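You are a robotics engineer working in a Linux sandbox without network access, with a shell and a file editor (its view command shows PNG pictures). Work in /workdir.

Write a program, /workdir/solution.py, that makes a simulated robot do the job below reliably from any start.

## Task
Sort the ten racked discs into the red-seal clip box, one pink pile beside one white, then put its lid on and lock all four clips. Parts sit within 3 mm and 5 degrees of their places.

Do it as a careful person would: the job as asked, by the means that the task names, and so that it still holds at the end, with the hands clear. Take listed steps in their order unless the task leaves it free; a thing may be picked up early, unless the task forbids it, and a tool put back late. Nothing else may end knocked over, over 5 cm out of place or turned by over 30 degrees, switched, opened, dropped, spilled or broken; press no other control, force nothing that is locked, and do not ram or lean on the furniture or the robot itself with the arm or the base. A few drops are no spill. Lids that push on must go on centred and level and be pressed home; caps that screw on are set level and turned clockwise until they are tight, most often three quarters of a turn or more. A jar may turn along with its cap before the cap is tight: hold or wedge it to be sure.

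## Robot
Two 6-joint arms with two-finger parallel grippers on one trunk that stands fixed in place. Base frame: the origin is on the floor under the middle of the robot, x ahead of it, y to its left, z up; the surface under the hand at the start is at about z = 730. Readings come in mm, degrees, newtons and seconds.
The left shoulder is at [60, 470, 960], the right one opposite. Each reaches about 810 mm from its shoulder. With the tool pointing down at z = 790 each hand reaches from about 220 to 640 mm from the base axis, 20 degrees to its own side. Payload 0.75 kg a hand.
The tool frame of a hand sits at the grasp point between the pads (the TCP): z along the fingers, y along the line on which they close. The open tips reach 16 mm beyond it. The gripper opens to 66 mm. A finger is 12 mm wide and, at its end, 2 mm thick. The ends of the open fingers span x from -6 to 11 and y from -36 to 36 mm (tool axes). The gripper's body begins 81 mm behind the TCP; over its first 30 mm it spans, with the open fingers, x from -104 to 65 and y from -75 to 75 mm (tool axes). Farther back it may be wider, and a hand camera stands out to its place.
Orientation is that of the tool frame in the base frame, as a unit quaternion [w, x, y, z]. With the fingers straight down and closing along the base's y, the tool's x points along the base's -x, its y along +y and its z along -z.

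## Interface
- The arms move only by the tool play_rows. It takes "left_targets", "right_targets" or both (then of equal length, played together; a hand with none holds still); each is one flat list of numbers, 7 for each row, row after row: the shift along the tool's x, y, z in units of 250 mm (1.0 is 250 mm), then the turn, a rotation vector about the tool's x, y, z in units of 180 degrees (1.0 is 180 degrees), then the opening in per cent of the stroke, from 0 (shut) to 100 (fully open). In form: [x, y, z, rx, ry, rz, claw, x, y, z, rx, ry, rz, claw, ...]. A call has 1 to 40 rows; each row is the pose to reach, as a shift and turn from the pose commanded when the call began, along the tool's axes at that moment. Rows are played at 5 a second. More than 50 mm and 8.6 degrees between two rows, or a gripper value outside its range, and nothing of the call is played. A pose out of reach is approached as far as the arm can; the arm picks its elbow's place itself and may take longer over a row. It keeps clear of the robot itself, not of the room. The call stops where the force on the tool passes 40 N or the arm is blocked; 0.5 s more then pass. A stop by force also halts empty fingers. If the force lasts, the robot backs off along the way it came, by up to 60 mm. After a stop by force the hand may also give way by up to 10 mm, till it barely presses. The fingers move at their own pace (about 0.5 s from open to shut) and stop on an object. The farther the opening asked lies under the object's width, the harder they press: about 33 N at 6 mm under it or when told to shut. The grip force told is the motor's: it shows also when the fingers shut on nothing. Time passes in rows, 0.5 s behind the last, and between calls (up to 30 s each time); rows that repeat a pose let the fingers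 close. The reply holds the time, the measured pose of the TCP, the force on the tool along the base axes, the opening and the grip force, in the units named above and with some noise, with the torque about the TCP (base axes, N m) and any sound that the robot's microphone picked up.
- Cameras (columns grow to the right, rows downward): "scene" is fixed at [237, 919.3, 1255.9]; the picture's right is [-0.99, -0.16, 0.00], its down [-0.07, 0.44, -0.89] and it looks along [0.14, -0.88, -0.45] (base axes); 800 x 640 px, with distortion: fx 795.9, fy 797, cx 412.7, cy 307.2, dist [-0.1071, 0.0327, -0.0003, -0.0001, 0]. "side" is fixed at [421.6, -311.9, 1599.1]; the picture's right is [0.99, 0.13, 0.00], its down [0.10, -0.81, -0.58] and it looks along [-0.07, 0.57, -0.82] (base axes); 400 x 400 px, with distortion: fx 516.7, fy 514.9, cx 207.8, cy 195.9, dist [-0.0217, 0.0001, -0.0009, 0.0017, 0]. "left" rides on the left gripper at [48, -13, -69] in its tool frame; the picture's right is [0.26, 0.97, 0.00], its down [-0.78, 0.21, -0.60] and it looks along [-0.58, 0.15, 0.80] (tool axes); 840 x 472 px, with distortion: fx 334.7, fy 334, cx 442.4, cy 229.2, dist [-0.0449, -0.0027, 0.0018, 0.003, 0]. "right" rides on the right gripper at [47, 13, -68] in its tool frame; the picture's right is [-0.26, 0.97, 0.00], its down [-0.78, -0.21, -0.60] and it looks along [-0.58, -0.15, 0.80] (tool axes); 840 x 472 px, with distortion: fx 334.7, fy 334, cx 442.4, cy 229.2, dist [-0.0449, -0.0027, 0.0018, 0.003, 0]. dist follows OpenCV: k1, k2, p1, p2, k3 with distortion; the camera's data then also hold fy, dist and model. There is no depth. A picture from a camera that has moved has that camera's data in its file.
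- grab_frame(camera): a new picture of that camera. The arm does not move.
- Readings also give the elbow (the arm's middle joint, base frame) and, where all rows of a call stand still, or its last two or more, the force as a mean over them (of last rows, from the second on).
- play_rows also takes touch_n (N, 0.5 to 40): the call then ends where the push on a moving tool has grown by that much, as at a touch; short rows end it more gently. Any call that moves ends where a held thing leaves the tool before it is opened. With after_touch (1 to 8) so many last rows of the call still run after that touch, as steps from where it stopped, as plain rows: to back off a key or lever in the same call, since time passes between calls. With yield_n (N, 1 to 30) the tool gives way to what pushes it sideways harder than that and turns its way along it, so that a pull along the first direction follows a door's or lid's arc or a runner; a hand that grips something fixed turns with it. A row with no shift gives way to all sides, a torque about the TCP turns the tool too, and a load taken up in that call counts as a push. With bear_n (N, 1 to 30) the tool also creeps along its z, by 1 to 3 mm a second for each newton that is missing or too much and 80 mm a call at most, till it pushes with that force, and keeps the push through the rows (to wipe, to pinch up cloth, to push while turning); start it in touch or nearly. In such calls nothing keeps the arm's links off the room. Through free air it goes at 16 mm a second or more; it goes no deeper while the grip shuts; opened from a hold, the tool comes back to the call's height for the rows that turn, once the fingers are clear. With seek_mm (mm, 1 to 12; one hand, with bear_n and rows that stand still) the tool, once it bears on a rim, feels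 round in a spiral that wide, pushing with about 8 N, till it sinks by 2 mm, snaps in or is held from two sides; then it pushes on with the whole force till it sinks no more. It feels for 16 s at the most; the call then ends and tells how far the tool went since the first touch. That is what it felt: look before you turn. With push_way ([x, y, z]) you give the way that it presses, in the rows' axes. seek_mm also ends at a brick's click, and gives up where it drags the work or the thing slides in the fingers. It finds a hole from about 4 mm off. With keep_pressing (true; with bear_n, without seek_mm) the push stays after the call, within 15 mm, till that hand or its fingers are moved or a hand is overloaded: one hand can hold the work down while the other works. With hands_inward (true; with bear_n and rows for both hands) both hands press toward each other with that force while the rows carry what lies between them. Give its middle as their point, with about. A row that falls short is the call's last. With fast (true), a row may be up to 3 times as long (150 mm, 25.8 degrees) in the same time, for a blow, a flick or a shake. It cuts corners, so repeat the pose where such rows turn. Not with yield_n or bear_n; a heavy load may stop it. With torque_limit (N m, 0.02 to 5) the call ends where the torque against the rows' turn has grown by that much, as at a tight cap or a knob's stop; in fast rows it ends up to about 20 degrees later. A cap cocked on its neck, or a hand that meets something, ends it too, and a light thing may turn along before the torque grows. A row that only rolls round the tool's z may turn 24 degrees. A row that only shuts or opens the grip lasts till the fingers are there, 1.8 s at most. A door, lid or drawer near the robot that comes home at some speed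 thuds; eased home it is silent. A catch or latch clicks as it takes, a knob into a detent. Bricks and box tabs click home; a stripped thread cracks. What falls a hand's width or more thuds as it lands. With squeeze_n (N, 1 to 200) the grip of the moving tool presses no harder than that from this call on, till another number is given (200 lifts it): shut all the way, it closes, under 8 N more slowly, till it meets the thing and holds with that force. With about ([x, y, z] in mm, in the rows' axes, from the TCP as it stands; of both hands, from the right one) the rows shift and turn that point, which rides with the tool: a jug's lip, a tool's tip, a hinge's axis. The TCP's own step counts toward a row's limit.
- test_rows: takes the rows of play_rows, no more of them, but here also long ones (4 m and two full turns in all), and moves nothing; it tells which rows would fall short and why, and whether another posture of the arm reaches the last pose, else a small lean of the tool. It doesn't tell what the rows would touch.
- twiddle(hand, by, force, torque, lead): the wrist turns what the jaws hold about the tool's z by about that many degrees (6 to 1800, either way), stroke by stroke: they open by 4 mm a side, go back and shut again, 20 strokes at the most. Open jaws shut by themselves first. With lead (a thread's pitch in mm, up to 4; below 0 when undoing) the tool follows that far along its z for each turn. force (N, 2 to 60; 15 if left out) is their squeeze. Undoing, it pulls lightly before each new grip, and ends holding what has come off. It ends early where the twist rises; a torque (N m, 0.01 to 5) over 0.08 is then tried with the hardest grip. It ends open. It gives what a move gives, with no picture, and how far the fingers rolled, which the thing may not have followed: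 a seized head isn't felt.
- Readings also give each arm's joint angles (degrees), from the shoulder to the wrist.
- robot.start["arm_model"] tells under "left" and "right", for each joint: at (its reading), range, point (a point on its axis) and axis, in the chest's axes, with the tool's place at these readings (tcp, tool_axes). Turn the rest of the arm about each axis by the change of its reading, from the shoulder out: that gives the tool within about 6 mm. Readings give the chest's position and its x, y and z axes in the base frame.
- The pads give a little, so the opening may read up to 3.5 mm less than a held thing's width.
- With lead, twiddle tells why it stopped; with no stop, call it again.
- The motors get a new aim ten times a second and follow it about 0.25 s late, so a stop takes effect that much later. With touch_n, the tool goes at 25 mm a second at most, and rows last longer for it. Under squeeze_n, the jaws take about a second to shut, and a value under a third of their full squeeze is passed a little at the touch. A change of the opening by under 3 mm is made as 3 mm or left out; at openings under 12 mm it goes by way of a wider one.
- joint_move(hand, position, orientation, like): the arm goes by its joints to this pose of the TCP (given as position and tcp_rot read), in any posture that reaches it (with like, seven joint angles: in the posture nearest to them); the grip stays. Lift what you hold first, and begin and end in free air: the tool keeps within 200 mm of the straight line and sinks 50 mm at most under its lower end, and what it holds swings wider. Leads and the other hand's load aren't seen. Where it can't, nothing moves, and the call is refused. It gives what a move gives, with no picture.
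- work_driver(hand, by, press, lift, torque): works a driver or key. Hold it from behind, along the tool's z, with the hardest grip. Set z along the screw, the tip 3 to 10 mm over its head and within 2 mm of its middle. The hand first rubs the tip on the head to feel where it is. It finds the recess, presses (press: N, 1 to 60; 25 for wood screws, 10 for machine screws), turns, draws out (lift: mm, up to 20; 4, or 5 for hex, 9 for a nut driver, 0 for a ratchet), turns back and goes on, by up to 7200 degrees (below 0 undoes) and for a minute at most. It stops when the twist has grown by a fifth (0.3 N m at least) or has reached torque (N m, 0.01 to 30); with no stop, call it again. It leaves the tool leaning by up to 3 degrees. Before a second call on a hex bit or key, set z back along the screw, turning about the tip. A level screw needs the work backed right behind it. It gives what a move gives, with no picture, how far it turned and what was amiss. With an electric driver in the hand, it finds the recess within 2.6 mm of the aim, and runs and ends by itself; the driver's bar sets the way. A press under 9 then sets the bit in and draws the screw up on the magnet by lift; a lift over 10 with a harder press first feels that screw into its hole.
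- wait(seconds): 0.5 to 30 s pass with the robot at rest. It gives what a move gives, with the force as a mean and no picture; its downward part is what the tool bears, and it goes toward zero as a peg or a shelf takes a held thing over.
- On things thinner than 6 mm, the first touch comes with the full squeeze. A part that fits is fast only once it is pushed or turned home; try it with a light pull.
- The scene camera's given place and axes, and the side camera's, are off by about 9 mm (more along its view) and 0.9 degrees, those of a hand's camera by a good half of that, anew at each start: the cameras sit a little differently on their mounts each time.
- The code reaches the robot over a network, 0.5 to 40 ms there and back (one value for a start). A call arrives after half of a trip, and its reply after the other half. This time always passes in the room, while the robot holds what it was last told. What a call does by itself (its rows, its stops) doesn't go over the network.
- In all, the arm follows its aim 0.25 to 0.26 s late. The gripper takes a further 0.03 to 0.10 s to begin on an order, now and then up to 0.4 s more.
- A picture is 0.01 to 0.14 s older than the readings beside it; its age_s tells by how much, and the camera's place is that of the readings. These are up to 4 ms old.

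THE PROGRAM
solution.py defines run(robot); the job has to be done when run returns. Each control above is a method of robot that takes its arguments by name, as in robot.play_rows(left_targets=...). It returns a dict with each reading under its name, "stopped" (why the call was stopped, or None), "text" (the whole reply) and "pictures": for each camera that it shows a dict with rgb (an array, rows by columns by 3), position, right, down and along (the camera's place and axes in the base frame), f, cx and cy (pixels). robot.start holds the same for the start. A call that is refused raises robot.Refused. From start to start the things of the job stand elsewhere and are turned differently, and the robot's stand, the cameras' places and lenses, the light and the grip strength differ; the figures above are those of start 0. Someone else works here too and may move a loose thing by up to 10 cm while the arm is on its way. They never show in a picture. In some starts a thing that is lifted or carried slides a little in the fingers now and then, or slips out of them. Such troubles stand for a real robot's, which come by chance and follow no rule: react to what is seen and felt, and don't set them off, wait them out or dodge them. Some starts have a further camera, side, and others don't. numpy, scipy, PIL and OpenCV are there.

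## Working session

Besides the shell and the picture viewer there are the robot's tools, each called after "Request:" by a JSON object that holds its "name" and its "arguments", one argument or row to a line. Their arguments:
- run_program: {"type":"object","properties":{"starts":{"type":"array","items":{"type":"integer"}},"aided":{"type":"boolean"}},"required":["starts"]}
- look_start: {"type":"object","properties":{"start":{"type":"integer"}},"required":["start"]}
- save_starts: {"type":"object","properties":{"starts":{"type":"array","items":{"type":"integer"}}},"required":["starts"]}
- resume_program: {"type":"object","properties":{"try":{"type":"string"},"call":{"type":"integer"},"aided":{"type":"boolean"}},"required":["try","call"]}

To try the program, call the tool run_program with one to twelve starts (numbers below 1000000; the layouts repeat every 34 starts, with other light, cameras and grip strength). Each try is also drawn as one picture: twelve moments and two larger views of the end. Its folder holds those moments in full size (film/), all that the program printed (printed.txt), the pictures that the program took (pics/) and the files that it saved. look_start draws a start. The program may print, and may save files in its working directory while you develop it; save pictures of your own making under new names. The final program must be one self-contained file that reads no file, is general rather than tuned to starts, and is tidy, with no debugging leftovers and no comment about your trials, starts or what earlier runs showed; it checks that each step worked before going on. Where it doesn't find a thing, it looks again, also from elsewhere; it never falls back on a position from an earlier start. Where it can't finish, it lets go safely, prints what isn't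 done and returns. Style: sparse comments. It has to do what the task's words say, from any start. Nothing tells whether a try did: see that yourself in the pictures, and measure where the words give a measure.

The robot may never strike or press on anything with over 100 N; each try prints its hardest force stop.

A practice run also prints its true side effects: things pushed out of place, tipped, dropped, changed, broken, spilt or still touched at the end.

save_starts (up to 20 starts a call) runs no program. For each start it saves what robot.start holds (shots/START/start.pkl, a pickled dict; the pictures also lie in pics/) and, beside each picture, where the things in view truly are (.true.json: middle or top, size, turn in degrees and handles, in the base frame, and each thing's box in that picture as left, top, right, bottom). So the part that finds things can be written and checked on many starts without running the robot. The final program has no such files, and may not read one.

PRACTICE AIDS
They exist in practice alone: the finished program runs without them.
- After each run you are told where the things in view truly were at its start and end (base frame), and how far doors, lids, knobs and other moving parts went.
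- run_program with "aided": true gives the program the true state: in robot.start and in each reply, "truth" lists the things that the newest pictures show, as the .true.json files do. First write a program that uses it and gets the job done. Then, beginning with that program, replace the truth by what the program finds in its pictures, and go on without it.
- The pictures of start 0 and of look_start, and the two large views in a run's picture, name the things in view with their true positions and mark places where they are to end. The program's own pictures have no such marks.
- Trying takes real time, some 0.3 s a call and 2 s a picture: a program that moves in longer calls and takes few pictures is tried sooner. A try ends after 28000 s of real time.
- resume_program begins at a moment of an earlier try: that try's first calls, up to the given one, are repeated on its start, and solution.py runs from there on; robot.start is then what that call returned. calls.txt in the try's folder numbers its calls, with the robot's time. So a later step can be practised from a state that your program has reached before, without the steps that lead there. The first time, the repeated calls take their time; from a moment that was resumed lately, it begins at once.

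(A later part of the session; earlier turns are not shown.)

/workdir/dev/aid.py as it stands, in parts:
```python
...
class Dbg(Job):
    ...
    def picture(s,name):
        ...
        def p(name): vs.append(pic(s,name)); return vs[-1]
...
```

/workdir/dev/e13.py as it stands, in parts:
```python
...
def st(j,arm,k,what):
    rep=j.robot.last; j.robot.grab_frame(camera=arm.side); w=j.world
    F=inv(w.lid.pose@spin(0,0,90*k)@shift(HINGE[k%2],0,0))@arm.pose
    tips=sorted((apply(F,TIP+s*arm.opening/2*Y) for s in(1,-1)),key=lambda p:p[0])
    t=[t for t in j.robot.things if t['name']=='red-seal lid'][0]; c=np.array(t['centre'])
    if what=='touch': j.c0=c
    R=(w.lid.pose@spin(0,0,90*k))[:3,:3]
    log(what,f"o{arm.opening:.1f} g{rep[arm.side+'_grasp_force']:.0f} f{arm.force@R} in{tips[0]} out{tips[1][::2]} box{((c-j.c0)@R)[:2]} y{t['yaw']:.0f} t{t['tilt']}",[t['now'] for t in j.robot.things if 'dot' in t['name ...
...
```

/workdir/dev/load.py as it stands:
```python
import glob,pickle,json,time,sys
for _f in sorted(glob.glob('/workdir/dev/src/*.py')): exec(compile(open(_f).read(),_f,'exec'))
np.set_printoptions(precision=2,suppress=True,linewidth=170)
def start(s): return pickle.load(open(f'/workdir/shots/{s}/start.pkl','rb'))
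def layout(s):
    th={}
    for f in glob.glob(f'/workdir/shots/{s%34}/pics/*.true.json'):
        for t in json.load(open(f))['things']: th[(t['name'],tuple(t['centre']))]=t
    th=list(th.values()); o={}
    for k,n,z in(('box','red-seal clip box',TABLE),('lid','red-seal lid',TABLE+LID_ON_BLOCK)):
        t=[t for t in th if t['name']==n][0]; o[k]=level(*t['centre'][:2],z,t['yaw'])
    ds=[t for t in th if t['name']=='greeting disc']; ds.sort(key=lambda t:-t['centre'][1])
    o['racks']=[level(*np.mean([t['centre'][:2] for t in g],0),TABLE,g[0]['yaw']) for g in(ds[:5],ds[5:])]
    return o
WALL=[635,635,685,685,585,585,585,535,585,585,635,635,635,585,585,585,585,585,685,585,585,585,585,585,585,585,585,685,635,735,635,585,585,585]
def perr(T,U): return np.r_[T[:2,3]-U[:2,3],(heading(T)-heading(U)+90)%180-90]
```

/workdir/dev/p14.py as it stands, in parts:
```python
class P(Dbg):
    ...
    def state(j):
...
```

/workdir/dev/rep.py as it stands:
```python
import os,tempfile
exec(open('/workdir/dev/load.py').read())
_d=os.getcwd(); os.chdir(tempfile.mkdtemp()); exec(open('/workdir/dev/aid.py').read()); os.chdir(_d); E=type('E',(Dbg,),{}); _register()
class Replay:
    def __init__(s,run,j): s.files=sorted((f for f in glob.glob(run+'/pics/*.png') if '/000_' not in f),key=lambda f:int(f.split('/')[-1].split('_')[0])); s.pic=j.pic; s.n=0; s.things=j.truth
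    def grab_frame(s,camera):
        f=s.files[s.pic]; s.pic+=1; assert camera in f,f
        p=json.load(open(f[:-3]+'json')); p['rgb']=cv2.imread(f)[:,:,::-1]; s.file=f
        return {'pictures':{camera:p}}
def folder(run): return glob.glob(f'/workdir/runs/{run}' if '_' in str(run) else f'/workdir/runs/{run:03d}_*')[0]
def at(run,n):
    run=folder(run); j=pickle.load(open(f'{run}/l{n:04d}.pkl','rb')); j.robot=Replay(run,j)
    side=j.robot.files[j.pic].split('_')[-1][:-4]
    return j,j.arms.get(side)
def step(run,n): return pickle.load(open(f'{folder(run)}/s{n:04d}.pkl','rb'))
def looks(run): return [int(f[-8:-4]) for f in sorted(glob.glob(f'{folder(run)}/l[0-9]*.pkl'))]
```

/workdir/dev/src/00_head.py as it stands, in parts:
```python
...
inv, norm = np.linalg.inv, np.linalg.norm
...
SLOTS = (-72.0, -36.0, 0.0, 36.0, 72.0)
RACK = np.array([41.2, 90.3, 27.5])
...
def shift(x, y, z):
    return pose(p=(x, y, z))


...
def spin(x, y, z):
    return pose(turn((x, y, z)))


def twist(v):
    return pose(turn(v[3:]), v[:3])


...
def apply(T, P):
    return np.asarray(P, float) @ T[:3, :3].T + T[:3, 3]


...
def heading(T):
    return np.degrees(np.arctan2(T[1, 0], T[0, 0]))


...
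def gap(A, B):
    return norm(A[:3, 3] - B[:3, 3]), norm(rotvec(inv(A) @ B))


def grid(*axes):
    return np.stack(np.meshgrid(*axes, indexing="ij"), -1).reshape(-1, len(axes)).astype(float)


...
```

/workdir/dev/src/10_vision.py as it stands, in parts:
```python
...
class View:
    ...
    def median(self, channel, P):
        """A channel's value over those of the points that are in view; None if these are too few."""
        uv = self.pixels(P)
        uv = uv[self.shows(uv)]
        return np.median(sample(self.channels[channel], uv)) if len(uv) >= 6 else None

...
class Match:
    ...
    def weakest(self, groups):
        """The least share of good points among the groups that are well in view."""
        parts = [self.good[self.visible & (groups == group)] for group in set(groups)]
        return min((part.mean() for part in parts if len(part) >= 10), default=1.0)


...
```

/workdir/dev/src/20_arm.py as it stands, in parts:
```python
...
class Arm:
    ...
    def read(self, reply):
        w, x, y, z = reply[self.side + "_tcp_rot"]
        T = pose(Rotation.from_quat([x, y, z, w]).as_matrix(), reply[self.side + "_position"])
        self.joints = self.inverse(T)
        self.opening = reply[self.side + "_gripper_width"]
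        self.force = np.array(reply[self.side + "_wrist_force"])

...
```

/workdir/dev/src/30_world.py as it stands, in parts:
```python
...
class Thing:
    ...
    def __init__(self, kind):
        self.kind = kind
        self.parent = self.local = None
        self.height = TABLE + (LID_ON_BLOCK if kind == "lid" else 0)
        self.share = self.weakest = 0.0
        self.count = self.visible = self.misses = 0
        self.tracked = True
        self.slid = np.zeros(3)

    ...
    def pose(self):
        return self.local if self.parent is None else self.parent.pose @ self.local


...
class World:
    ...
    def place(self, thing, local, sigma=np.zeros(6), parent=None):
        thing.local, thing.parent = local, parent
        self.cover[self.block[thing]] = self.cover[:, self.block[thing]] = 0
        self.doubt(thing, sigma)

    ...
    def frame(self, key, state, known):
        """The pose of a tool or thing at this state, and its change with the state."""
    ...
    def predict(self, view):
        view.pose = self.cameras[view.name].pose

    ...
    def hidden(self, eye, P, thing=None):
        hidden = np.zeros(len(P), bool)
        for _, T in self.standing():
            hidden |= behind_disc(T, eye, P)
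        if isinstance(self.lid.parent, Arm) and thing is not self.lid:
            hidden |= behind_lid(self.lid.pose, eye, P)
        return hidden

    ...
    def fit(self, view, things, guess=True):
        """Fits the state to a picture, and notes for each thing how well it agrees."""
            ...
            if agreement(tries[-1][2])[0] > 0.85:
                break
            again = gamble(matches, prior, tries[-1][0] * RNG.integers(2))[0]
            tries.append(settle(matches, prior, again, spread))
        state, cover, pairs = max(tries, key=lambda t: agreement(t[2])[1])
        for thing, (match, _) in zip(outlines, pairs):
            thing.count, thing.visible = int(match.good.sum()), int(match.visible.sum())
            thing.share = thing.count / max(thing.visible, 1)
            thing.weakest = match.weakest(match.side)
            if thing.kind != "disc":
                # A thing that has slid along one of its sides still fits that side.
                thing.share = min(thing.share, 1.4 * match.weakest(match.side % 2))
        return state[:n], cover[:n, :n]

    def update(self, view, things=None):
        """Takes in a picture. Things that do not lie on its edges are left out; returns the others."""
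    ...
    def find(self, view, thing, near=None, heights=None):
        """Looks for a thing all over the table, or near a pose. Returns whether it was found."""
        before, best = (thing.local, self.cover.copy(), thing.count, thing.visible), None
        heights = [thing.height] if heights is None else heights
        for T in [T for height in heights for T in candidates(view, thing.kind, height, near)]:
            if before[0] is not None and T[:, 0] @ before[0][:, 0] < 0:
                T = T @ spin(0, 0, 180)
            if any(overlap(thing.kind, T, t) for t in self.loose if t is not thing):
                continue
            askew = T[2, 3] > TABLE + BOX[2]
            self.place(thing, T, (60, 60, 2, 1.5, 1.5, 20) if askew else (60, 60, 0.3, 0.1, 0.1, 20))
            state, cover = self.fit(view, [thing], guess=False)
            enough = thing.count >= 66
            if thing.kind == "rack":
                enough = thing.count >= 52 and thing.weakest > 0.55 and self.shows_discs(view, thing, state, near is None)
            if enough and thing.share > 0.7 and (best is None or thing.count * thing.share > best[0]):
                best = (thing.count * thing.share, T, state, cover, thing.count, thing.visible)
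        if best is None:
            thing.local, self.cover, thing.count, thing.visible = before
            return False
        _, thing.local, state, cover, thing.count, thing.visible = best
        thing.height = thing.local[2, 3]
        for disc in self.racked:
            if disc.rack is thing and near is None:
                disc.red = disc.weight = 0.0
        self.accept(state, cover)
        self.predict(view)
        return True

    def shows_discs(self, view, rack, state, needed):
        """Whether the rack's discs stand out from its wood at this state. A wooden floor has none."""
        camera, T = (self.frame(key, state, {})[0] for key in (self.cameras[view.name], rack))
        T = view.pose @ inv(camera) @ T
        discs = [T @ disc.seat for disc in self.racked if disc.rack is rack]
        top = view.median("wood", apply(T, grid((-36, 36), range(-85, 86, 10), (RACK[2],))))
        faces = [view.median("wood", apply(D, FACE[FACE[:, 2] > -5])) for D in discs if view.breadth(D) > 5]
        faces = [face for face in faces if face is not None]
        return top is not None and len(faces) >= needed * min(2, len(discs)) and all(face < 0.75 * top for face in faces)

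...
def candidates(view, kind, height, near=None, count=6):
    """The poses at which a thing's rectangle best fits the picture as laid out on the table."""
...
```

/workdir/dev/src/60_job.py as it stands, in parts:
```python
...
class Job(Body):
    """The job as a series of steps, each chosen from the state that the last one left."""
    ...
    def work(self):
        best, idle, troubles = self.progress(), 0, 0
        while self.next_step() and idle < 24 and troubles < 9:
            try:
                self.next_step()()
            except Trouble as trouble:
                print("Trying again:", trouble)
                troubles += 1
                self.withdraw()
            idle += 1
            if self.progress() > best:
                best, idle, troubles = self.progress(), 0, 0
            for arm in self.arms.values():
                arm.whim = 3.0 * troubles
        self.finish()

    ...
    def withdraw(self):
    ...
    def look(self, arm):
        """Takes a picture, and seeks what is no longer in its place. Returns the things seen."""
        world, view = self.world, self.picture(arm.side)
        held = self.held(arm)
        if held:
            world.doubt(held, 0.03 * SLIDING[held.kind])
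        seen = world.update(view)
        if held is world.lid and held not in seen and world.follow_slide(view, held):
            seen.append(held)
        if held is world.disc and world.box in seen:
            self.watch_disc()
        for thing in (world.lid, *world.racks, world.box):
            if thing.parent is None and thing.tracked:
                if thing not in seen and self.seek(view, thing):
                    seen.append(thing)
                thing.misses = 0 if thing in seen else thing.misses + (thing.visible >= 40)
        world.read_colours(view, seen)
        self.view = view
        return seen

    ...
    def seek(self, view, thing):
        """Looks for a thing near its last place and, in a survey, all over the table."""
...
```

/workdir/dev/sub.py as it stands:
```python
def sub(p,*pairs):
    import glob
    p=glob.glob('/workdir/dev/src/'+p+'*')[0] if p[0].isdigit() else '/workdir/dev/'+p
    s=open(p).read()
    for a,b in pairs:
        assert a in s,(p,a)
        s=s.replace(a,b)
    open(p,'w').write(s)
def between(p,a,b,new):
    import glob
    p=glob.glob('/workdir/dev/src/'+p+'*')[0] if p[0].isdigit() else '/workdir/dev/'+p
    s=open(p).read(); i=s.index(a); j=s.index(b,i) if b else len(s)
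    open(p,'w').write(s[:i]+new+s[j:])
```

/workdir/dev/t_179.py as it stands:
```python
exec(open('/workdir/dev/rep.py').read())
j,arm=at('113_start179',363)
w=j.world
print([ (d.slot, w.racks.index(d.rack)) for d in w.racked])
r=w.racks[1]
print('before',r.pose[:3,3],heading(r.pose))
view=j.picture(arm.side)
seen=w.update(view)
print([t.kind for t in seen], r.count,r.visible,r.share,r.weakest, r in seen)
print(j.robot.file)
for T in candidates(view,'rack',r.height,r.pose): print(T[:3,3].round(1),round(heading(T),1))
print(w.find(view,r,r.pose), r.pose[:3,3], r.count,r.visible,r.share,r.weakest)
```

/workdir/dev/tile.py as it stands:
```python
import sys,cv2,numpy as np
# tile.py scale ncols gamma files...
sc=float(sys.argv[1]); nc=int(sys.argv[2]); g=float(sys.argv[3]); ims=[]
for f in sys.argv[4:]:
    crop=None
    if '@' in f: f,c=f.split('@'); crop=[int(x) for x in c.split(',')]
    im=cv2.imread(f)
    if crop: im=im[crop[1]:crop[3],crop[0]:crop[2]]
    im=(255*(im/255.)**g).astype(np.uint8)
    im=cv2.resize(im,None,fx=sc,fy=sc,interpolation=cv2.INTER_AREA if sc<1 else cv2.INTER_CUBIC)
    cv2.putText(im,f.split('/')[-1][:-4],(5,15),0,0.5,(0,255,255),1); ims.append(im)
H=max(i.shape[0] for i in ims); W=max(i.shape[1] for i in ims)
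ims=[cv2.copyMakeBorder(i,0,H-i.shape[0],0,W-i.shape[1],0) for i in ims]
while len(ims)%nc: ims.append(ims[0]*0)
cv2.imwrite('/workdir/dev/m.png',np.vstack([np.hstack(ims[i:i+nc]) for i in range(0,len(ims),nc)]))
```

```bash
cd /workdir; cp -r dev/src dev/src_bak_ctx15; cat > /tmp/e.py <<'E'
exec(open('/workdir/dev/sub.py').read())
sub('30',
("        self.count = self.visible = self.misses = 0\n","        self.count = self.visible = self.misses = self.sides = 0\n"),
("            thing.weakest = match.weakest(match.side)\n","            thing.weakest = match.weakest(match.side)\n            thing.sides = sum(match.visible[match.side == side].sum() >= 10 for side in range(4))\n"),
("""                enough = thing.count >= 52 and thing.weakest > 0.55 and self.shows_discs(view, thing, state, near is None)
""","""                # An empty slot can pass for one end of a rack whose other end is hidden.
                enough = thing.count >= 52 and thing.weakest > 0.55 and (near is None or thing.sides == 4)
                enough = enough and self.shows_discs(view, thing, state, near is None)
"""))
sub('60',
("""                if thing not in seen and self.seek(view, thing):
""","""                doubtful = self.lost and thing in world.racks and thing.weakest < 0.3
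                if (thing not in seen or doubtful) and self.seek(view, thing):
"""),
("""                self.withdraw()
            idle += 1
""","""                self.withdraw()
                self.lost |= bool(self.world.racked) and troubles % 3 == 2
            idle += 1
"""))
E
python3 /tmp/e.py; python3 dev/t_179.py | tail -1; cat dev/src/50_robot.py; cat dev/aid.py | head -120
```

```text
False [ 300.4 -106.6  729.5] 62 74 0.13999999999999999 0.1


# ------------------------------------------------------- moving and looking

class Body:
    """Moves the arms and takes pictures, keeping the world estimate up to date."""

    def __init__(self, robot):
        self.robot = robot
        self.arms = {side: Arm(side, robot.start) for side in SIDES}
        self.world = World(self.arms, View("scene", robot.start["pictures"]["scene"]))
        self.parked = set()
        self.clicks = self.snaps = 0
        self.lost = True

    def take(self, reply):
        self.clicks += reply["text"].count("click")
        self.snaps += reply["text"].count("snap")
        for arm in self.arms.values():
            before = arm.joints
            arm.read(reply)
            self.world.travelled(arm, arm.joints - before)

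    def send(self, arm, commands, openings, pressing=False):
        """Plays joint commands; raises Trouble if the arm was stopped or fell short."""
        self.parked.discard(arm)
        try:
            reply = self.robot.play_rows(**{arm.side + "_targets": arm.rows(commands, openings)})
        except self.robot.Refused as refusal:
            raise Trouble(f"a move was refused ({refusal})") from None
        self.take(reply)
        arm.command, arm.asked = commands[-1], openings[-1]
        if "left the tool" in (reply["stopped"] or ""):
            self.lose(self.held(arm))
        resting = arm.joints - arm.lags(arm.joints).mean(0)
        length, angle = gap(arm.forward(resting), arm.forward(arm.command))
        if reply["stopped"] or "out of reach" in reply["text"] or (not pressing and (length > 22 or angle > 7)):
            arm.command, arm.in_step = arm.joints if reply["stopped"] else resting, False
            raise Trouble(f"the {arm.side} arm did not get there ({reply['stopped'] or 'it fell short'})")

    def push(self, arm, commands, openings):
        """Plays commands that lie beyond what the tool touches."""
        rows = [(q, opening) for a, b, opening in zip([arm.command, *commands], commands, openings)
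                for q in dense(arm, [a, b])]
        self.send(arm, *zip(*rows), pressing=True)

    def lift_off(self, arm, poses):
        """Ends a press briskly, and goes on through these poses."""
        commands = [arm.bearing(T, 0 * Z) for T in (arm.pose, *poses)]
        self.push(arm, [0.4 * arm.command + 0.6 * commands[0], *commands[1:]], [arm.asked] * len(commands))

    def resync(self, arm):
        """In free air, gives an absolute command, so that later rows start from a known pose."""
        command = arm.joints - arm.lags(arm.joints).mean(0)
        T = arm.forward(command)
        x, y, z, w = Rotation.from_matrix(T[:3, :3]).as_quat().tolist()
        try:
            self.take(self.robot.joint_move(hand=arm.side, position=T[:3, 3].tolist(), orientation=[w, x, y, z]))
        except self.robot.Refused:
            return
        arm.command, arm.in_step = command, True

    def follow(self, arm, path, opening=None, rest=1):
        """Leads an arm along a path of readings."""
        commands = arm.commands(path)
        commands = dense(arm, [arm.command] + commands) + commands[-1:] * rest
        for i in range(0, len(commands), 40):
            part = commands[i:i + 40]
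            self.send(arm, part, [arm.asked if opening is None else opening] * len(part))

    def straight(self, arm, *goals, step=12.0, **options):
        """Moves the tool straight through true poses, step mm a row."""
        path = []
        for start, goal in zip((arm.pose, *goals), goals):
            length, angle = gap(start, goal)
            n = int(max(1, np.ceil(length / step), np.ceil(angle / min(6, step / 2))))
            path += [arm.aim(blend(start, goal, i / n)) for i in range(1, n + 1)]
        if any(abs(b - a).max() > 35 or b[2] < 5 for a, b in zip([arm.joints] + path, path)):
            raise Trouble("a straight move is out of the arm's reach")
        self.follow(arm, path, **options)

    def rise(self, arm, height, **options):
        """Lifts the tool straight up, or a little inward where the arm is nearly stretched."""
        self.straight(arm, lifted(arm, arm.pose, height, 0.15 * arm.stretched), **options)

    def nudge(self, arm, goal, within=0.6, tries=3):
        """Brings the tool to a true pose nearby, in free air, learning the joints' lag on the way."""
        for _ in range(tries):
            before, wanted = arm.joints, arm.aim(goal)
            if norm(apply(arm.pose, TIP) - apply(goal, TIP)) < within and gap(arm.pose, goal)[1] < min(within, 0.6):
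                return
            self.straight(arm, goal, step=6, rest=2)
            miss = np.clip(arm.joints - wanted, -0.6, 0.6) * (abs(wanted - before) > 0.03)
            share = np.where(wanted > before, [[0.8], [0.2]], [[0.2], [0.8]])
            arm.trim = np.clip(arm.trim + share * miss, -1.2, 1.2)

    def grip(self, arm, opening, rows=3):
        self.send(arm, [arm.command] * rows, [opening] * rows)

    def held(self, arm):
        return next((t for t in (self.world.disc, self.world.lid) if t.parent is arm), None)

    def lose(self, thing):
        """Notes that a thing has slipped out of the fingers."""
        world = self.world
        if thing is world.disc:
            world.drop_disc()
        elif thing is world.lid:
            world.place(thing, level(*thing.pose[:2, 3], TABLE + LID_ON_TABLE, heading(thing.pose)), 10 * RESTING)
            self.lost = True

    def room(self, arm, skip=()):
        return Room(self.world, skip, self.held(arm))

    def travel(self, arm, goal, opening=None):
        """Takes the tool to a true pose round whatever is in the way, the other arm parked."""
        for other in self.arms.values():
            if other is not arm:
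                self.park(other)
        self.go(arm, goal, opening)

    def go(self, arm, goal, opening=None):
        if not arm.in_step:
            self.resync(arm)
        wide = max(arm.opening, opening or 0)
        path = route(arm, self.room(arm), arm.aim(goal), wide)
        last = path[-1] - path[-2]
        self.follow(arm, path[:-1] + [path[-1] - share * last for share in (0.4, 0.12, 0)], opening, rest=2)

    def park(self, arm):
        if arm not in self.parked:
            self.go(arm, shift(250, arm.shoulder[1], 1080) @ DOWN)
            self.parked.add(arm)

    def picture(self, name):
        view = View(name, self.robot.grab_frame(camera=name)["pictures"][name])
        self.world.predict(view)
        for arm in self.arms.values():
            to_camera = inv(view.pose) @ arm.pose
            for hull, sign in itertools.product(FINGER_HULLS, (1, -1)):
                view.hide(apply(to_camera, (hull + arm.opening / 2 * Y) * (1, sign, 1)))
            if arm.side != name:
                for solid in PALM:
                    view.hide(apply(to_camera, solid.points))
                joints = (arm.shoulder - 100 * Z, arm.shoulder, arm.elbow(arm.joints), apply(arm.pose, -HAND * Z))
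                for ends in zip(joints, joints[1:]):
                    view.hide(apply(inv(view.pose), np.vstack([end + grid(*[(-35, 35)] * 3) for end in ends])))
        return view


def dense(arm, commands):
    """Fills in commands so that no row is too long; the first is left out."""
    out = []
    for a, b in zip(commands, commands[1:]):
        length, angle = gap(arm.forward(a), arm.forward(b))
        n = int(max(1, np.ceil(length / 44), np.ceil(angle / 7.8)))
        out += [b] if n == 1 else dense(arm, [a + (b - a) * i / n for i in range(n + 1)])
    return out


import re,pickle,time,sys,types,os,traceback
np.set_printoptions(precision=1,suppress=True,linewidth=200)
_m=types.ModuleType('sol'); sys.modules['sol']=_m
def _register():
    for _n,_c in list(globals().items()):
        if isinstance(_c,type) and _c.__module__ in(__name__,'sol','builtins') and _n in('Arm','World','Thing','Disc','Job','Dbg','E','View','Trouble'):
            _c.__module__='sol'; setattr(_m,_n,_c)
_log=open('log.txt','w',buffering=1)
def log(*a): print(*a,file=_log)
def truth(rep):
    t=rep.get('truth',[]); return t['things'] if isinstance(t,dict) else t
class Proxy:
    def __init__(s,r,n=0): s._r=r; s.n=n; s.t=0; s.pic=0; s.reply=r.start; s.things=[]; s.known={re.sub(r'[-\d.]+','',l)[:25] for l in r.start['text'].split('\n')}
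    def __getattr__(s,k):
        a=getattr(s._r,k)
        if k in('start','Refused'): return a
        def call(*x,**kw):
            s.n+=1; rep=a(*x,**kw); s.reply=rep; s.t=rep.get("time_s",s.t)
            if k=='grab_frame': s.things=truth(rep); s.pic+=1
            extra=[l[:200] for l in rep['text'].split('\n') if 'heard' in l or 'out of reach' in l or re.sub(r'[-\d.]+','',l)[:25] not in s.known]
            s.known|={re.sub(r'[-\d.]+','',l)[:25] for l in extra}
            if extra or rep['stopped']: log(f'   #{s.n}',k,rep['stopped'],extra)
            return rep
        return call
def mark(view,world,name,seen=()):
    im=(255*(np.clip(view.rgb[:,:,::-1],0,255)/255.)**.7).astype(np.uint8).copy()
    for t in world.things:
        if t.local is None or not t.tracked: continue
        uv=view.pixels(apply(t.pose,world.outline(view,t).points))
        for p in uv[view.shows(uv)] if len(uv) else ():
            if abs(p).max()<2000: cv2.circle(im,(int(p[0]*16),int(p[1]*16)),12,(0,255,0) if t in seen else (0,0,255),-1,cv2.LINE_AA,4)
    cv2.imwrite(name+'.jpg',im,[1,88])
def terr(T,t): return np.r_[T[:2,3]-t['centre'][:2],(heading(T)-t['yaw']+90)%180-90]
class Done(Exception): pass
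class Dbg(Job):
    def lid_heights(s):
        m=super().lid_heights(); w=s.world; tr={t['name']:t for t in s.robot.things}; B,L=tr.get('red-seal clip box'),tr.get('red-seal lid'); o=''
        if B and L:
            T=level(*B['centre'],B['yaw']); T=T@spin(0,0,180) if T[:,0]@w.lid.pose[:,0]<0 else T
            o=f"true off{apply(inv(T),L['centre'])-(0,0,32)} yaw{(L['yaw']-B['yaw']+90)%180-90} T{L['tilt']} box{B['centre'][:2]} {B['yaw']}"
        if sys._getframe(1).f_code.co_name=='seat_lid': log('  misfit',np.round(abs(m).max(),1),m,o)
        return m
    def shove_lid(s,*a): log('  shove'); super().shove_lid(*a)
    def press_on(s,*a): log('  press'); super().press_on(*a)
    def picture(s,name):
        v=super().picture(name); w=s.world
        if name=='scene' and isinstance(w.lid.parent,Arm):
            import copy
            L=[t for t in s.robot.things if t['name']=='red-seal lid']; B=[t for t in s.robot.things if t['name']=='red-seal clip box']
            def rel(w):
                if not(L and B): return ''
                return f"err{w.lid.pose[:3,3]-w.box.pose[:3,3]-(np.subtract(L[0]['centre'],B[0]['centre'])+(0,0,31.6))} yaw{(heading(w.lid.pose)-heading(w.box.pose)-L[0]['yaw']+B[0]['yaw']+90)%180-90:.1f} tilt{np.degrees(np.arccos(w.lid.pose[2,2])):.1f} T{L[0]['tilt']}"
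            w2=copy.deepcopy(w); r=w2.update(v,w2.loose); log('  SCENE',rel(w),'->',rel(w2),w2.lid.count,w2.lid.visible,w2.lid in r); mark(v,w2,f'w{s.robot.n:04d}',r)
        return v
    most=7; stop_at=None
    def names(s):
        w=s.world; return {w.racks[0]:'r0',w.racks[1]:'r1',w.box:'box',w.lid:'lid',w.disc:'disc',w.piles['pink']:'P',w.piles['white']:'W',w.wall:'wall'}
    def save(s,name):
        r=s.robot; s.robot=None; v=s.__dict__.pop('view',None); s.pic=r.pic; s.truth=r.things; _register(); pickle.dump(s,open(name+'.pkl','wb')); s.robot=r; s.view=v
    def look(s,arm,*a,**k):
        s.save(f'l{s.robot.n+1:04d}')
        s.ln=s.robot.n+1; b=arm.pose; t=time.process_time(); seen=super().look(arm,*a,**k); t=time.process_time()-t; s.report(arm,b,seen,t); return seen
    def watch_disc(s):
        w=s.world; n=s.robot.n+1; th=s.robot.things; b=w.disc.local.copy(); pic=Job.picture; vs=[]
        def p(name): vs.append(pic(s,name)); return vs[-1]
        s.picture=p; super().watch_disc(); del s.picture
        if not vs: return
        mark(vs[0],w,f'w{n:04d}',[t for t in w.things if t.share>.55]); s.robot.things=th
        log(f'  scene#{n}',' '.join(f'{s.names()[x]}:{x.count}/{x.visible}' for x in [*w.loose,w.disc]),'slide',w.disc.local[:3,3]-b[:3,3])
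    def report(s,arm,b,seen,t):
        w=s.world; n=s.ln; mark(s.view,w,f'v{n:04d}',seen); N=s.names()
        o=f'  #{n} {arm.side[0]} t{t:.1f} o{arm.opening:.1f} corr{arm.pose[:3,3]-b[:3,3]} '+' '.join(f"{'' if x in seen else '!'}{N[x]}:{x.count}/{x.visible}" for x in w.things if x.local is not None and x.tracked and (x.visible>=10 or x in seen))
        for x,nm in((w.box,'red-seal clip box'),(w.lid,'red-seal lid')):
            for tr in s.robot.things:
                if tr['name']==nm and x.local is not None and x in seen: o+=f' E{N[x]}{terr(x.pose,tr)}'
        if isinstance(w.disc.parent,Arm): o+=f' held{untwist(w.disc.local)[:4]}'
        B=s.true_box()
        if isinstance(w.disc.parent,Arm) and B is not None and norm(w.disc.pose[:2,3]-B[:2,3])<100:
            e=(inv(w.box.pose)@w.disc.pose)[:3,3]; ds=[apply(inv(B),t['centre']) for t in s.robot.things if t['name']=='greeting disc']
            if ds: o+=f' inbox{e} err{e-min(ds,key=lambda d:norm(d-e))}'
        if w.disc.parent is w.box and B is not None:
            e=w.disc.local[:3,3]; ds=[(apply(inv(B),t['centre']),t['tilt']) for t in s.robot.things if t['name']=='greeting disc' and 3<t['tilt']<177 and t['centre'][2]<765]
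            o+=f' LEAN{e} slope{np.degrees(np.arccos(abs(w.disc.pose[2,1]))):.0f} finger{apply(inv(w.box.pose)@arm.pose,TIP)[1]:.1f} true'+' '.join(f'{p}T{t}' for p,t in ds)
        if isinstance(w.lid.parent,Arm): o+=f' heldlid{w.lid.local[:3,3]} tilt{np.degrees(w.lid.pose[2,:2])}'
        log(o)
    def next_step(s):
        f=super().next_step()
        if f is None: return None
        if f.__name__==s.stop_at: s.save(f's{s.robot.n:04d}'); log('stop',s.robot.n); raise Done()
        def step():
            r=s.robot; s.save(f's{r.n:04d}')
            w=s.world
            log(f'== #{r.n} {f.__name__} t={r.t:.0f} wall={w.wall.pose[0,3]:.0f},{w.wall.pose[1,3]:.0f},{heading(w.wall.pose):.1f},s{w.wall_score:.0f}',' '.join(f'{d.red/max(d.weight,1):.2f}' for d in w.racked+[w.current]*bool(w.current)))
            try: f()
            except Trouble as e:
                log('TROUBLE',e); s.nt=getattr(s,'nt',0)+1
                if s.nt>=s.most: raise Done()
                raise
            s.after(f.__name__)
        return step
    def true_box(s):
        B=[t for t in s.robot.things if t['name']=='red-seal clip box']
        if not B or s.world.box.local is None: return None
        B=level(*B[0]['centre'][:2],TABLE,B[0]['yaw'])
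        return B@spin(0,0,180) if B[:,0]@s.world.box.pose[:,0]<0 else B
    def plan_lay(s,arm,colour,held):
        b=super().plan_lay(arm,colour,held)
        if s.world.disc.parent is arm: log('  plan',colour,b)
        return b
    def after(s,name):
        w=s.world; B=s.true_box()
        if name in('lay_disc','square_pile') and B is not None:
            ds=[(apply(inv(B),t['centre']),t['tilt']) for t in s.robot.things if t['name']=='greeting disc']
            log('  true piles',' '.join(f'{p}'+('' if t in(0,180) else f'T{t}') for p,t in sorted(ds,key=lambda d:(d[0][0]>0,d[0][2])) if abs(p[0])<75 and abs(p[1])<50))
        if name in('lay_disc','square_pile'): log('  est piles',[p.local[:2,3] for p in w.piles.values() if p.local is not None],'ASTRAY'*len(s.astray))
def revive(robot,path):
    _register(); j=pickle.load(open(path,'rb')); j.robot=Proxy(robot,int(path[-8:-4])); return j
def guarded(f):
```

```bash
cd /workdir; cat > dev/t_179b.py <<'E'
exec(open('/workdir/dev/rep.py').read())
run='113_start179'
L=looks(run)
for n in [n for n in L if n>363][:22]+L[:6]:
    j,arm=at(run,n)
    if arm is None: continue
    w=j.world; r=w.racks[1]
    for t in w.things: t.__dict__.setdefault('sides',0)
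    if r.local is None: continue
    if n<363:
        r.local=r.local@shift(0,-17,0)
    j.lost=True; b=r.pose[:3,3].copy()
    try: seen=Job.look(j,arm)
    except Exception as e: print(n,'err',e); continue
    print(n,b,'->',r.pose[:3,3],r in seen,r.count,r.visible,r.sides,round(r.weakest,2))
E
python3 dev/t_179b.py
```

```text
365 [ 316.  -108.9  730. ] -> [ 316.  -108.7  730. ] False 12 20 3 0.0
367 [ 316.  -108.7  730. ] -> [ 316.1 -109.   730. ] True 53 61 2 0.89
369 [ 316.1 -109.   730. ] -> [ 316.1 -109.   730. ] False 13 21 3 0.0
373 [ 316.1 -109.   730. ] -> [ 316.1 -109.   729.9] False 32 55 4 0.0
376 [ 316.1 -109.   729.9] -> [ 316.7 -109.2  730. ] True 52 67 3 0.0
380 [ 316.7 -109.2  730. ] -> [ 316.8 -109.2  729.9] True 48 64 4 0.0
382 [ 316.8 -109.2  729.9] -> [ 317.1 -109.3  729.9] True 46 63 4 0.0
389 [ 317.1 -109.3  729.9] -> [ 317.  -109.2  729.9] True 42 57 3 0.0
392 [ 317.  -109.2  729.9] -> [ 317.2 -109.2  730. ] True 52 66 3 0.0
394 [ 317.2 -109.2  730. ] -> [ 317.2 -109.1  730. ] True 47 64 4 0.0
397 [ 317.2 -109.1  730. ] -> [ 317.5 -109.2  730. ] True 45 64 4 0.0
404 [ 317.5 -109.2  730. ] -> [ 317.4 -109.2  730. ] True 43 56 3 0.0
407 [ 317.4 -109.2  730. ] -> [ 317.4 -109.2  730. ] False 13 21 3 0.0
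409 [ 317.4 -109.2  730. ] -> [ 317.1 -109.2  730. ] True 52 61 2 0.84
411 [ 317.1 -109.2  730. ] -> [ 317.1 -109.2  730. ] False 11 18 3 0.0
413 [ 317.1 -109.2  730. ] -> [ 317.1 -109.2  730. ] False 31 53 2 0.07
417 [ 317.1 -109.2  730. ] -> [ 318.4 -108.7  730. ] True 71 99 4 0.0
421 [ 318.4 -108.7  730. ] -> [ 318.5 -108.7  730. ] True 48 71 3 0.0
423 [ 318.4 -108.7  730. ] -> [ 318.6 -108.7  730. ] True 46 65 2 0.05
429 [ 318.6 -108.7  730. ] -> [ 318.5 -108.7  730. ] True 71 100 4 0.0
432 [ 318.5 -108.7  730. ] -> [ 318.8 -109.   729.9] True 43 70 3 0.0
435 [ 318.7 -109.   729.9] -> [ 318.8 -108.9  729.9] True 34 56 2 0.0
```

```bash
cd /workdir; cat > dev/t_179c.py <<'E'
exec(open('/workdir/dev/rep.py').read())
import copy
run='113_start179'
for n in (417,429,373):
    j,arm=at(run,n); w=j.world; r=w.racks[1]
    for t in w.things: t.__dict__.setdefault('sides',0)
    view=j.picture(arm.side); w.update(view); print(n,j.robot.file)
    b=r.local; cov=w.cover.copy()
    for T in candidates(view,'rack',r.height,r.pose):
        if T[:,0]@b[:,0]<0: T=T@spin(0,0,180)
        w.place(r,T,(60,60,.3,.1,.1,20)); st,_=w.fit(view,[r],guess=False)
        P=T@twist(st[w.block[r]])
        print('  ',T[:2,3].round(),round(heading(T)),'->',P[:2,3].round(),r.count,r.visible,r.sides,round(r.weakest,2),round(r.share,2),w.shows_discs(view,r,st,False))
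        w.cover=cov.copy()
E
python3 dev/t_179c.py;  python3 dev/tile.py 1.0 1 1.0 runs/113_start179/v0417.jpg
```

```text
417 /workdir/runs/113_start179/pics/453_right.png
   [ 301. -104.] 81 -> [ 300. -106.] 81 101 4 0.3 0.77 True
   [ 265. -100.] 81 -> [ 265. -100.] 68 101 4 0.25 0.56 False
   [239. -96.] 81 -> [238. -96.] 61 100 4 0.05 0.61 False
   [ 258. -128.] 84 -> [ 259. -124.] 26 77 3 0.06 0.07 False
   [ 212. -140.] -9 -> [ 210. -141.] 25 61 3 0.0 0.2 True
   [ 307. -155.] -9 -> [ 306. -156.] 30 65 3 0.0 0.33 True
   [ 319. -107.] 81 -> [ 318. -109.] 72 100 4 0.0 0.57 False
   [ 283. -101.] 81 -> [ 282. -103.] 58 102 4 0.05 0.07 False
   [ 283. -103.] 81 -> [ 282. -103.] 58 102 4 0.05 0.07 False
   [247. -97.] 81 -> [247. -97.] 49 100 4 0.0 0.1 False
429 /workdir/runs/113_start179/pics/465_right.png
   [ 301. -104.] 81 -> [ 300. -106.] 72 86 3 0.35 0.64 True
   [ 275. -102.] 81 -> [ 275. -102.] 75 104 4 0.1 0.6 True
   [247. -97.] 81 -> [247. -97.] 52 104 4 0.0 0.07 True
   [ 326. -110.] 84 -> [ 326. -110.] 53 100 4 0.0 0.0 True
   [ 343. -159.] -9 -> [ 341. -162.] 23 41 2 0.0 0.2 True
   [261. -51.] -9 -> [258. -49.] 33 67 3 0.12 0.48 True
   [ 319. -107.] 81 -> [ 318. -109.] 71 99 4 0.0 0.56 True
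   [ 283. -101.] 81 -> [ 283. -103.] 61 104 4 0.0 0.03 True
   [ 293. -105.] 81 -> [ 294. -105.] 63 99 4 0.0 0.08 True
   [257. -99.] 81 -> [257. -99.] 62 104 4 0.0 0.32 True
373 /workdir/runs/113_start179/pics/406_left.png
   [ 302. -109.] 81 -> [ 299. -106.] 48 54 2 0.81 0.89 True
   [ 247. -255.] 84 -> [ 250. -252.] 30 90 4 0.09 0.33 True
   [ 182. -290.] 153 -> [ 182. -289.] 15 58 2 0.12 0.26 True
   [ 294. -260.] 87 -> [ 294. -259.] 37 89 4 0.06 0.32 False
   [ 293. -306.] -6 -> [ 298. -309.] 25 50 3 0.11 0.23 True
   [354. -66.] 168 -> [348. -64.] 26 39 2 0.0 0.44 True
   [ 320. -112.] 81 -> [ 319. -109.] 32 55 2 0.0 0.22 False
   [ 284. -106.] 81 -> [ 284. -104.] 29 50 2 0.19 0.35 False
   [ 264. -256.] 84 -> [ 265. -258.] 28 84 4 0.0 0.17 True
   [ 229. -253.] 84 -> [ 237. -257.] 34 97 4 0.0 0.35 True
```

View /workdir/dev/m.png

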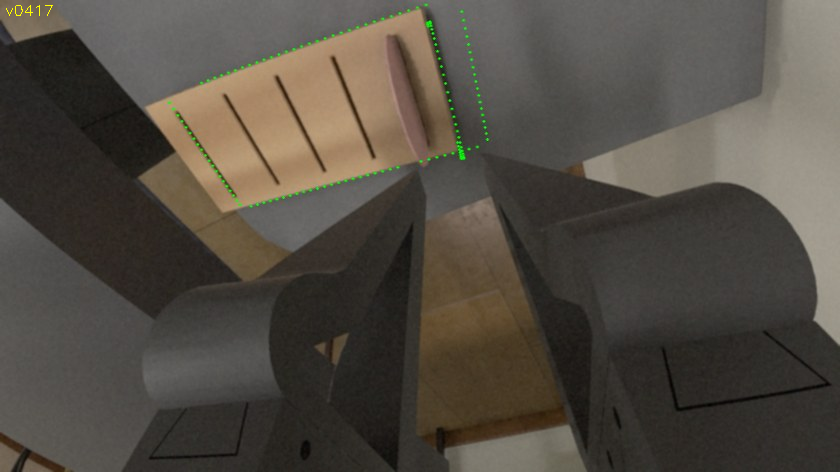

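```bash
cd /workdir; cat > /tmp/e.py <<'E'
exec(open('/workdir/dev/sub.py').read())
sub('30',
("""                enough = thing.count >= 52 and thing.weakest > 0.55 and (near is None or thing.sides == 4)
                enough = enough and self.shows_discs(view, thing, state, near is None)
""","""                whole = thing.weakest > 0.55 if near is None else thing.weakest > 0.25 and thing.sides == 4
                enough = whole and thing.count >= 52 and self.shows_discs(view, thing, state, near is None)
"""))
sub('60',("thing.weakest < 0.3","thing.weakest < 0.2"))
E
python3 /tmp/e.py; python3 dev/t_179.py | tail -1; python3 dev/t_179b.py | sed -n '17,22p'
cat > dev/t_near.py <<'E'
exec(open('/workdir/dev/rep.py').read())
import sys
from multiprocessing import Pool
def one(a):
    run,n=a
    j,arm=at(run,n)
    if arm is None: return []
    w=j.world
    for t in w.things: t.__dict__.setdefault('sides',0)
    if any(r.local is None for r in w.racks): return []
    view=j.picture(arm.side); seen=w.update(view); out=[]
    for r in w.racks:
        if r.visible<50: continue
        b=r.local; c=w.cover.copy()
        import copy
        w2=copy.deepcopy(w); r2=w2.racks[w.racks.index(r)]
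        ok=w2.find(view,r2,r2.pose); w.predict(view)
        d=inv(w.cameras[arm.side].pose)@r.pose; d2=inv(w2.cameras[arm.side].pose)@r2.pose
        out.append((run,n,ok,round(float(gap(d,d2)[0]),1),r in seen,r.count,r.visible,r2.count,r2.visible))
    return out
jobs=[]
for f in sorted(glob.glob('/workdir/runs/113_*')):
    run=f.split('/')[-1]; L=looks(run)
    if run.endswith('179'): L=[n for n in L if n<=363]
    jobs+=[(run,n) for n in L[6::4]]
with Pool(2) as p: R=[x for o in p.map(one,jobs) for x in o]
print(len(jobs),len(R),'found',sum(r[2] for r in R))
for r in R:
    if r[2] and r[3]>3: print(r)
E
timeout 550 python3 dev/t_near.py
```

```text
False [ 300.4 -106.6  729.5] 62 74 0.13999999999999999 0.1
417 [ 317.1 -109.2  730. ] -> [ 299.9 -105.6  730. ] True 81 101 4 0.0
421 [ 318.4 -108.7  730. ] -> [ 318.5 -108.7  730. ] True 48 71 3 0.0
423 [ 318.4 -108.7  730. ] -> [ 318.6 -108.7  730. ] True 46 65 2 0.05
429 [ 318.6 -108.7  730. ] -> [ 318.5 -108.7  730. ] True 71 100 4 0.0
432 [ 318.5 -108.7  730. ] -> [ 318.8 -109.   729.9] True 43 70 3 0.0
435 [ 318.7 -109.   729.9] -> [ 318.8 -108.9  729.9] True 34 56 2 0.0
358 139 found 23
```

```bash
cd /workdir; sed -i 's/jobs+=\[(run,n) for n in L\[6::4\]\]/jobs+=[(run,n) for n in L[2:7]]/' dev/t_near.py; cat >> dev/t_near.py <<'E'
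import collections
c=collections.defaultdict(list)
for r in R: c[r[0]].append(f'{"+" if r[2] else "-"}{r[6]}')
for k in c: print(k,' '.join(c[k]))
E
timeout 550 python3 dev/t_near.py; grep -l "has moved\|not where it was" runs/*/log.txt runs/*/printed.txt 2>/dev/null | tail -12
```

```text
50 23 found 0
113_start161 -70 -51 -83
113_start178 -66 -60
113_start181 -64
113_start182 -75 -52 -61 -86 -63 -81 -64
113_start186 -82 -72 -78 -53 -65
113_start187 -58 -54
113_start189 -54
113_start191 -58 -68
runs/018_start8/printed.txt
runs/022_start8/printed.txt
runs/026_start3/printed.txt
runs/026_start5/printed.txt
runs/036_start21/printed.txt
runs/042_start19/printed.txt
runs/058_start72/printed.txt
runs/058_start78/printed.txt
runs/060_start111/printed.txt
runs/063_start134/printed.txt
runs/089_start132/printed.txt
runs/113_start181/printed.txt
```

```bash
cd /workdir; cat > /tmp/e.py <<'E'
exec(open('/workdir/dev/sub.py').read())
sub('30',
("self.misses = self.sides = 0\n","self.misses = 0\n"),
("            thing.sides = sum(match.visible[match.side == side].sum() >= 10 for side in range(4))\n",""),
("""                # An empty slot can pass for one end of a rack whose other end is hidden.
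                whole = thing.weakest > 0.55 if near is None else thing.weakest > 0.25 and thing.sides == 4
                enough = whole and thing.count >= 52 and self.shows_discs(view, thing, state, near is None)
""","""                camera, fitted = (self.frame(key, state, {})[0] for key in (self.cameras[view.name], thing))
                fitted = view.pose @ inv(camera) @ fitted
                slots = self.slots_shown(view, thing, fitted)
                enough = (thing.count >= 52 and slots >= 0 and thing.weakest > (0.55 if slots < 2 else 0.2)
                          and self.shows_discs(view, thing, fitted, near is None))
"""),
('''    def shows_discs(self, view, rack, state, needed):
        """Whether the rack's discs stand out from its wood at this state. A wooden floor has none."""
        camera, T = (self.frame(key, state, {})[0] for key in (self.cameras[view.name], rack))
        T = view.pose @ inv(camera) @ T
''','''    def slots_shown(self, view, rack, T):
        """How many empty slots of a rack at this pose show as dark lines, less how many do not."""
        score = 0
        for slot in set(SLOTS) - {disc.slot for disc in self.racked if disc.rack is rack}:
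            lines = [apply(T, grid(range(-20, 21, 4), (slot + y,), (RACK[2],))) for y in (-8, -1.5, 0, 1.5, 8)]
            light = [view.median("light", P[~self.hidden(view.pose[:3, 3], P)]) for P in lines]
            if None not in light:
                score += 1 if min(light[1:4]) < min(light[0], light[4]) - 0.1 else -1
        return score

    def shows_discs(self, view, rack, T, needed):
        """Whether the discs of a rack at this pose stand out from its wood. A wooden floor has none."""
'''))
E
python3 /tmp/e.py; python3 dev/t_179.py | tail -1; python3 dev/t_179b.py | cut -c1-100; sed -i 's/r.sides,//' dev/t_179b.py; sed -i 's/L\[2:7\]/L[2:7]+L[7::4]/' dev/t_near.py; timeout 550 python3 dev/t_near.py
```

```text
False [ 300.4 -106.6  729.5] 62 74 0.13999999999999999 0.1
365 err cannot reshape array of size 0 into shape (0,2)
367 [ 316.  -108.7  730. ] -> [ 316.1 -109.   730. ] True 53 61 0 0.89
369 err cannot reshape array of size 0 into shape (0,2)
373 err cannot reshape array of size 0 into shape (0,2)
376 [ 316.1 -109.   729.9] -> [ 298.5 -106.1  730.1] True 66 74 0 0.0
380 [ 316.7 -109.2  730. ] -> [ 298.6 -106.   730. ] True 68 71 0 0.0
382 [ 316.8 -109.2  729.9] -> [ 298.6 -106.3  729.9] True 60 72 0 0.0
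389 err cannot reshape array of size 0 into shape (0,2)
392 [ 317.  -109.2  729.9] -> [ 298.5 -105.9  730.1] True 63 74 0 0.0
394 [ 317.2 -109.2  730. ] -> [ 298.8 -105.8  730.1] True 67 71 0 0.0
397 [ 317.2 -109.1  730. ] -> [ 298.5 -106.4  729.9] True 60 72 0 0.0
404 err cannot reshape array of size 0 into shape (0,2)
407 err cannot reshape array of size 0 into shape (0,2)
409 [ 317.4 -109.2  730. ] -> [ 317.1 -109.2  730. ] True 52 61 0 0.84
411 err cannot reshape array of size 0 into shape (0,2)
413 err cannot reshape array of size 0 into shape (0,2)
417 [ 317.1 -109.2  730. ] -> [ 299.9 -105.6  730. ] True 81 101 0 0.0
421 [ 318.4 -108.7  730. ] -> [ 299.5 -106.   729.9] True 70 75 0 0.0
423 err cannot reshape array of size 0 into shape (0,2)
429 err cannot reshape array of size 0 into shape (0,2)
432 [ 318.5 -108.7  730. ] -> [ 301.  -106.7  729.9] True 61 66 0 0.0
435 [ 318.7 -109.   729.9] -> [ 318.8 -108.9  729.9] True 34 56 0 0.0multiprocessing.pool.RemoteTraceback: 
"""
Traceback (most recent call last):
  File "/workdir/dev/t_near.py", line 17, in one
    ok=w2.find(view,r2,r2.pose); w.predict(view)
  File "/workdir/dev/src/30_world.py", line 243, in find
    slots = self.slots_shown(view, thing, fitted)
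  File "/workdir/dev/src/30_world.py", line 265, in slots_shown
    light = [view.median("light", P[~self.hidden(view.pose[:3, 3], P)]) for P in lines]
             ~~~~~~~~~~~^^^^^^^^^^^^^^^^^^^^^^^^^^^^^^^^^^^^^^^^^^^^^^^
  File "/workdir/dev/src/10_vision.py", line 52, in median
    uv = uv[self.shows(uv)]
            ~~~~~~~~~~^^^^
  File "/workdir/dev/src/10_vision.py", line 47, in shows
    return sample(self.clear, uv, cv2.INTER_NEAREST, cv2.BORDER_CONSTANT) > 0
           ~~~~~~^^^^^^^^^^^^^^^^^^^^^^^^^^^^^^^^^^^^^^^^^^^^^^^^^^^^^^^^
  File "/workdir/dev/src/10_vision.py", line 75, in sample
    grid = uv.reshape(-1, uv.shape[-2], 2).astype(np.float32)
           ~~~~~~~~~~^^^^^^^^^^^^^^^^^^^^^
ValueError: cannot reshape array of size 0 into shape (0,2)
"""

The above exception was the direct cause of the following exception:

Traceback (most recent call last):
  File "/workdir/dev/t_near.py", line 26, in <module>
    with Pool(2) as p: R=[x for o in p.map(one,jobs) for x in o]
                                     ~~~~~^^^^^^^^^^
ValueError: cannot reshape array of size 0 into shape (0,2)
```

```bash
cd /workdir; cat > /tmp/e.py <<'E'
exec(open('/workdir/dev/sub.py').read())
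sub('30',
('''            light = [view.median("light", P[~self.hidden(view.pose[:3, 3], P)]) for P in lines]
            if None not in light:
''','''            light = [view.median("light", P) for P in lines]
            if None not in light and self.hidden(view.pose[:3, 3], np.vstack(lines)).mean() < 0.2:
'''))
E
python3 /tmp/e.py; sed -i 's/r.sides,//' dev/t_179b.py; python3 dev/t_179b.py | cut -c1-100 | grep -c "> \[ 29\|> \[ 30";  timeout 550 python3 dev/t_near.py
```

```text
10
405 150 found 116
113_start161 +70 -51 +83 +58 +73 +59 +82 +75 +81 +56 +59 -59 -57 -52 +70 +67 +71
113_start175 -53 -50 -58 +79
113_start178 +66 +60 +59 +95 +60 +71 +73 -72 -53 +71 -58
113_start179 +68 +76 +76 +75 -54 +52 +56 +53
113_start181 +64 +94 +68 +56 +72 +60 +91 -51 -50 +87 +96 +65 +55 +104 -53 +64 +61 +59 +63 +83 +69 +72
113_start182 +75 -52 +61 +86 +63 +81 -64 -65 -57 +94 +81 +95 +69 +73 +54 +72 -55 +70 +62 +64 +104 +55 +64 +76
113_start186 +82 -72 +78 +53 -65 -67 +64 +89 -53 +56 -50 +63 +104 +93 +75 +59 +83 +62 +80 +56 +55 +71 +64 +83
113_start187 -58 +54 -52 +68 +74 +65 +69 +57 -55 +65 +75 +90 +101 +70 +74 +76 +68 -53 -55 -58 -81 +78
113_start189 +54 +60 -57 +61 +88 +88 +83 +104
113_start191 +58 +68 -51 +66 +67 -55 +70 +67 +67 +63
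```

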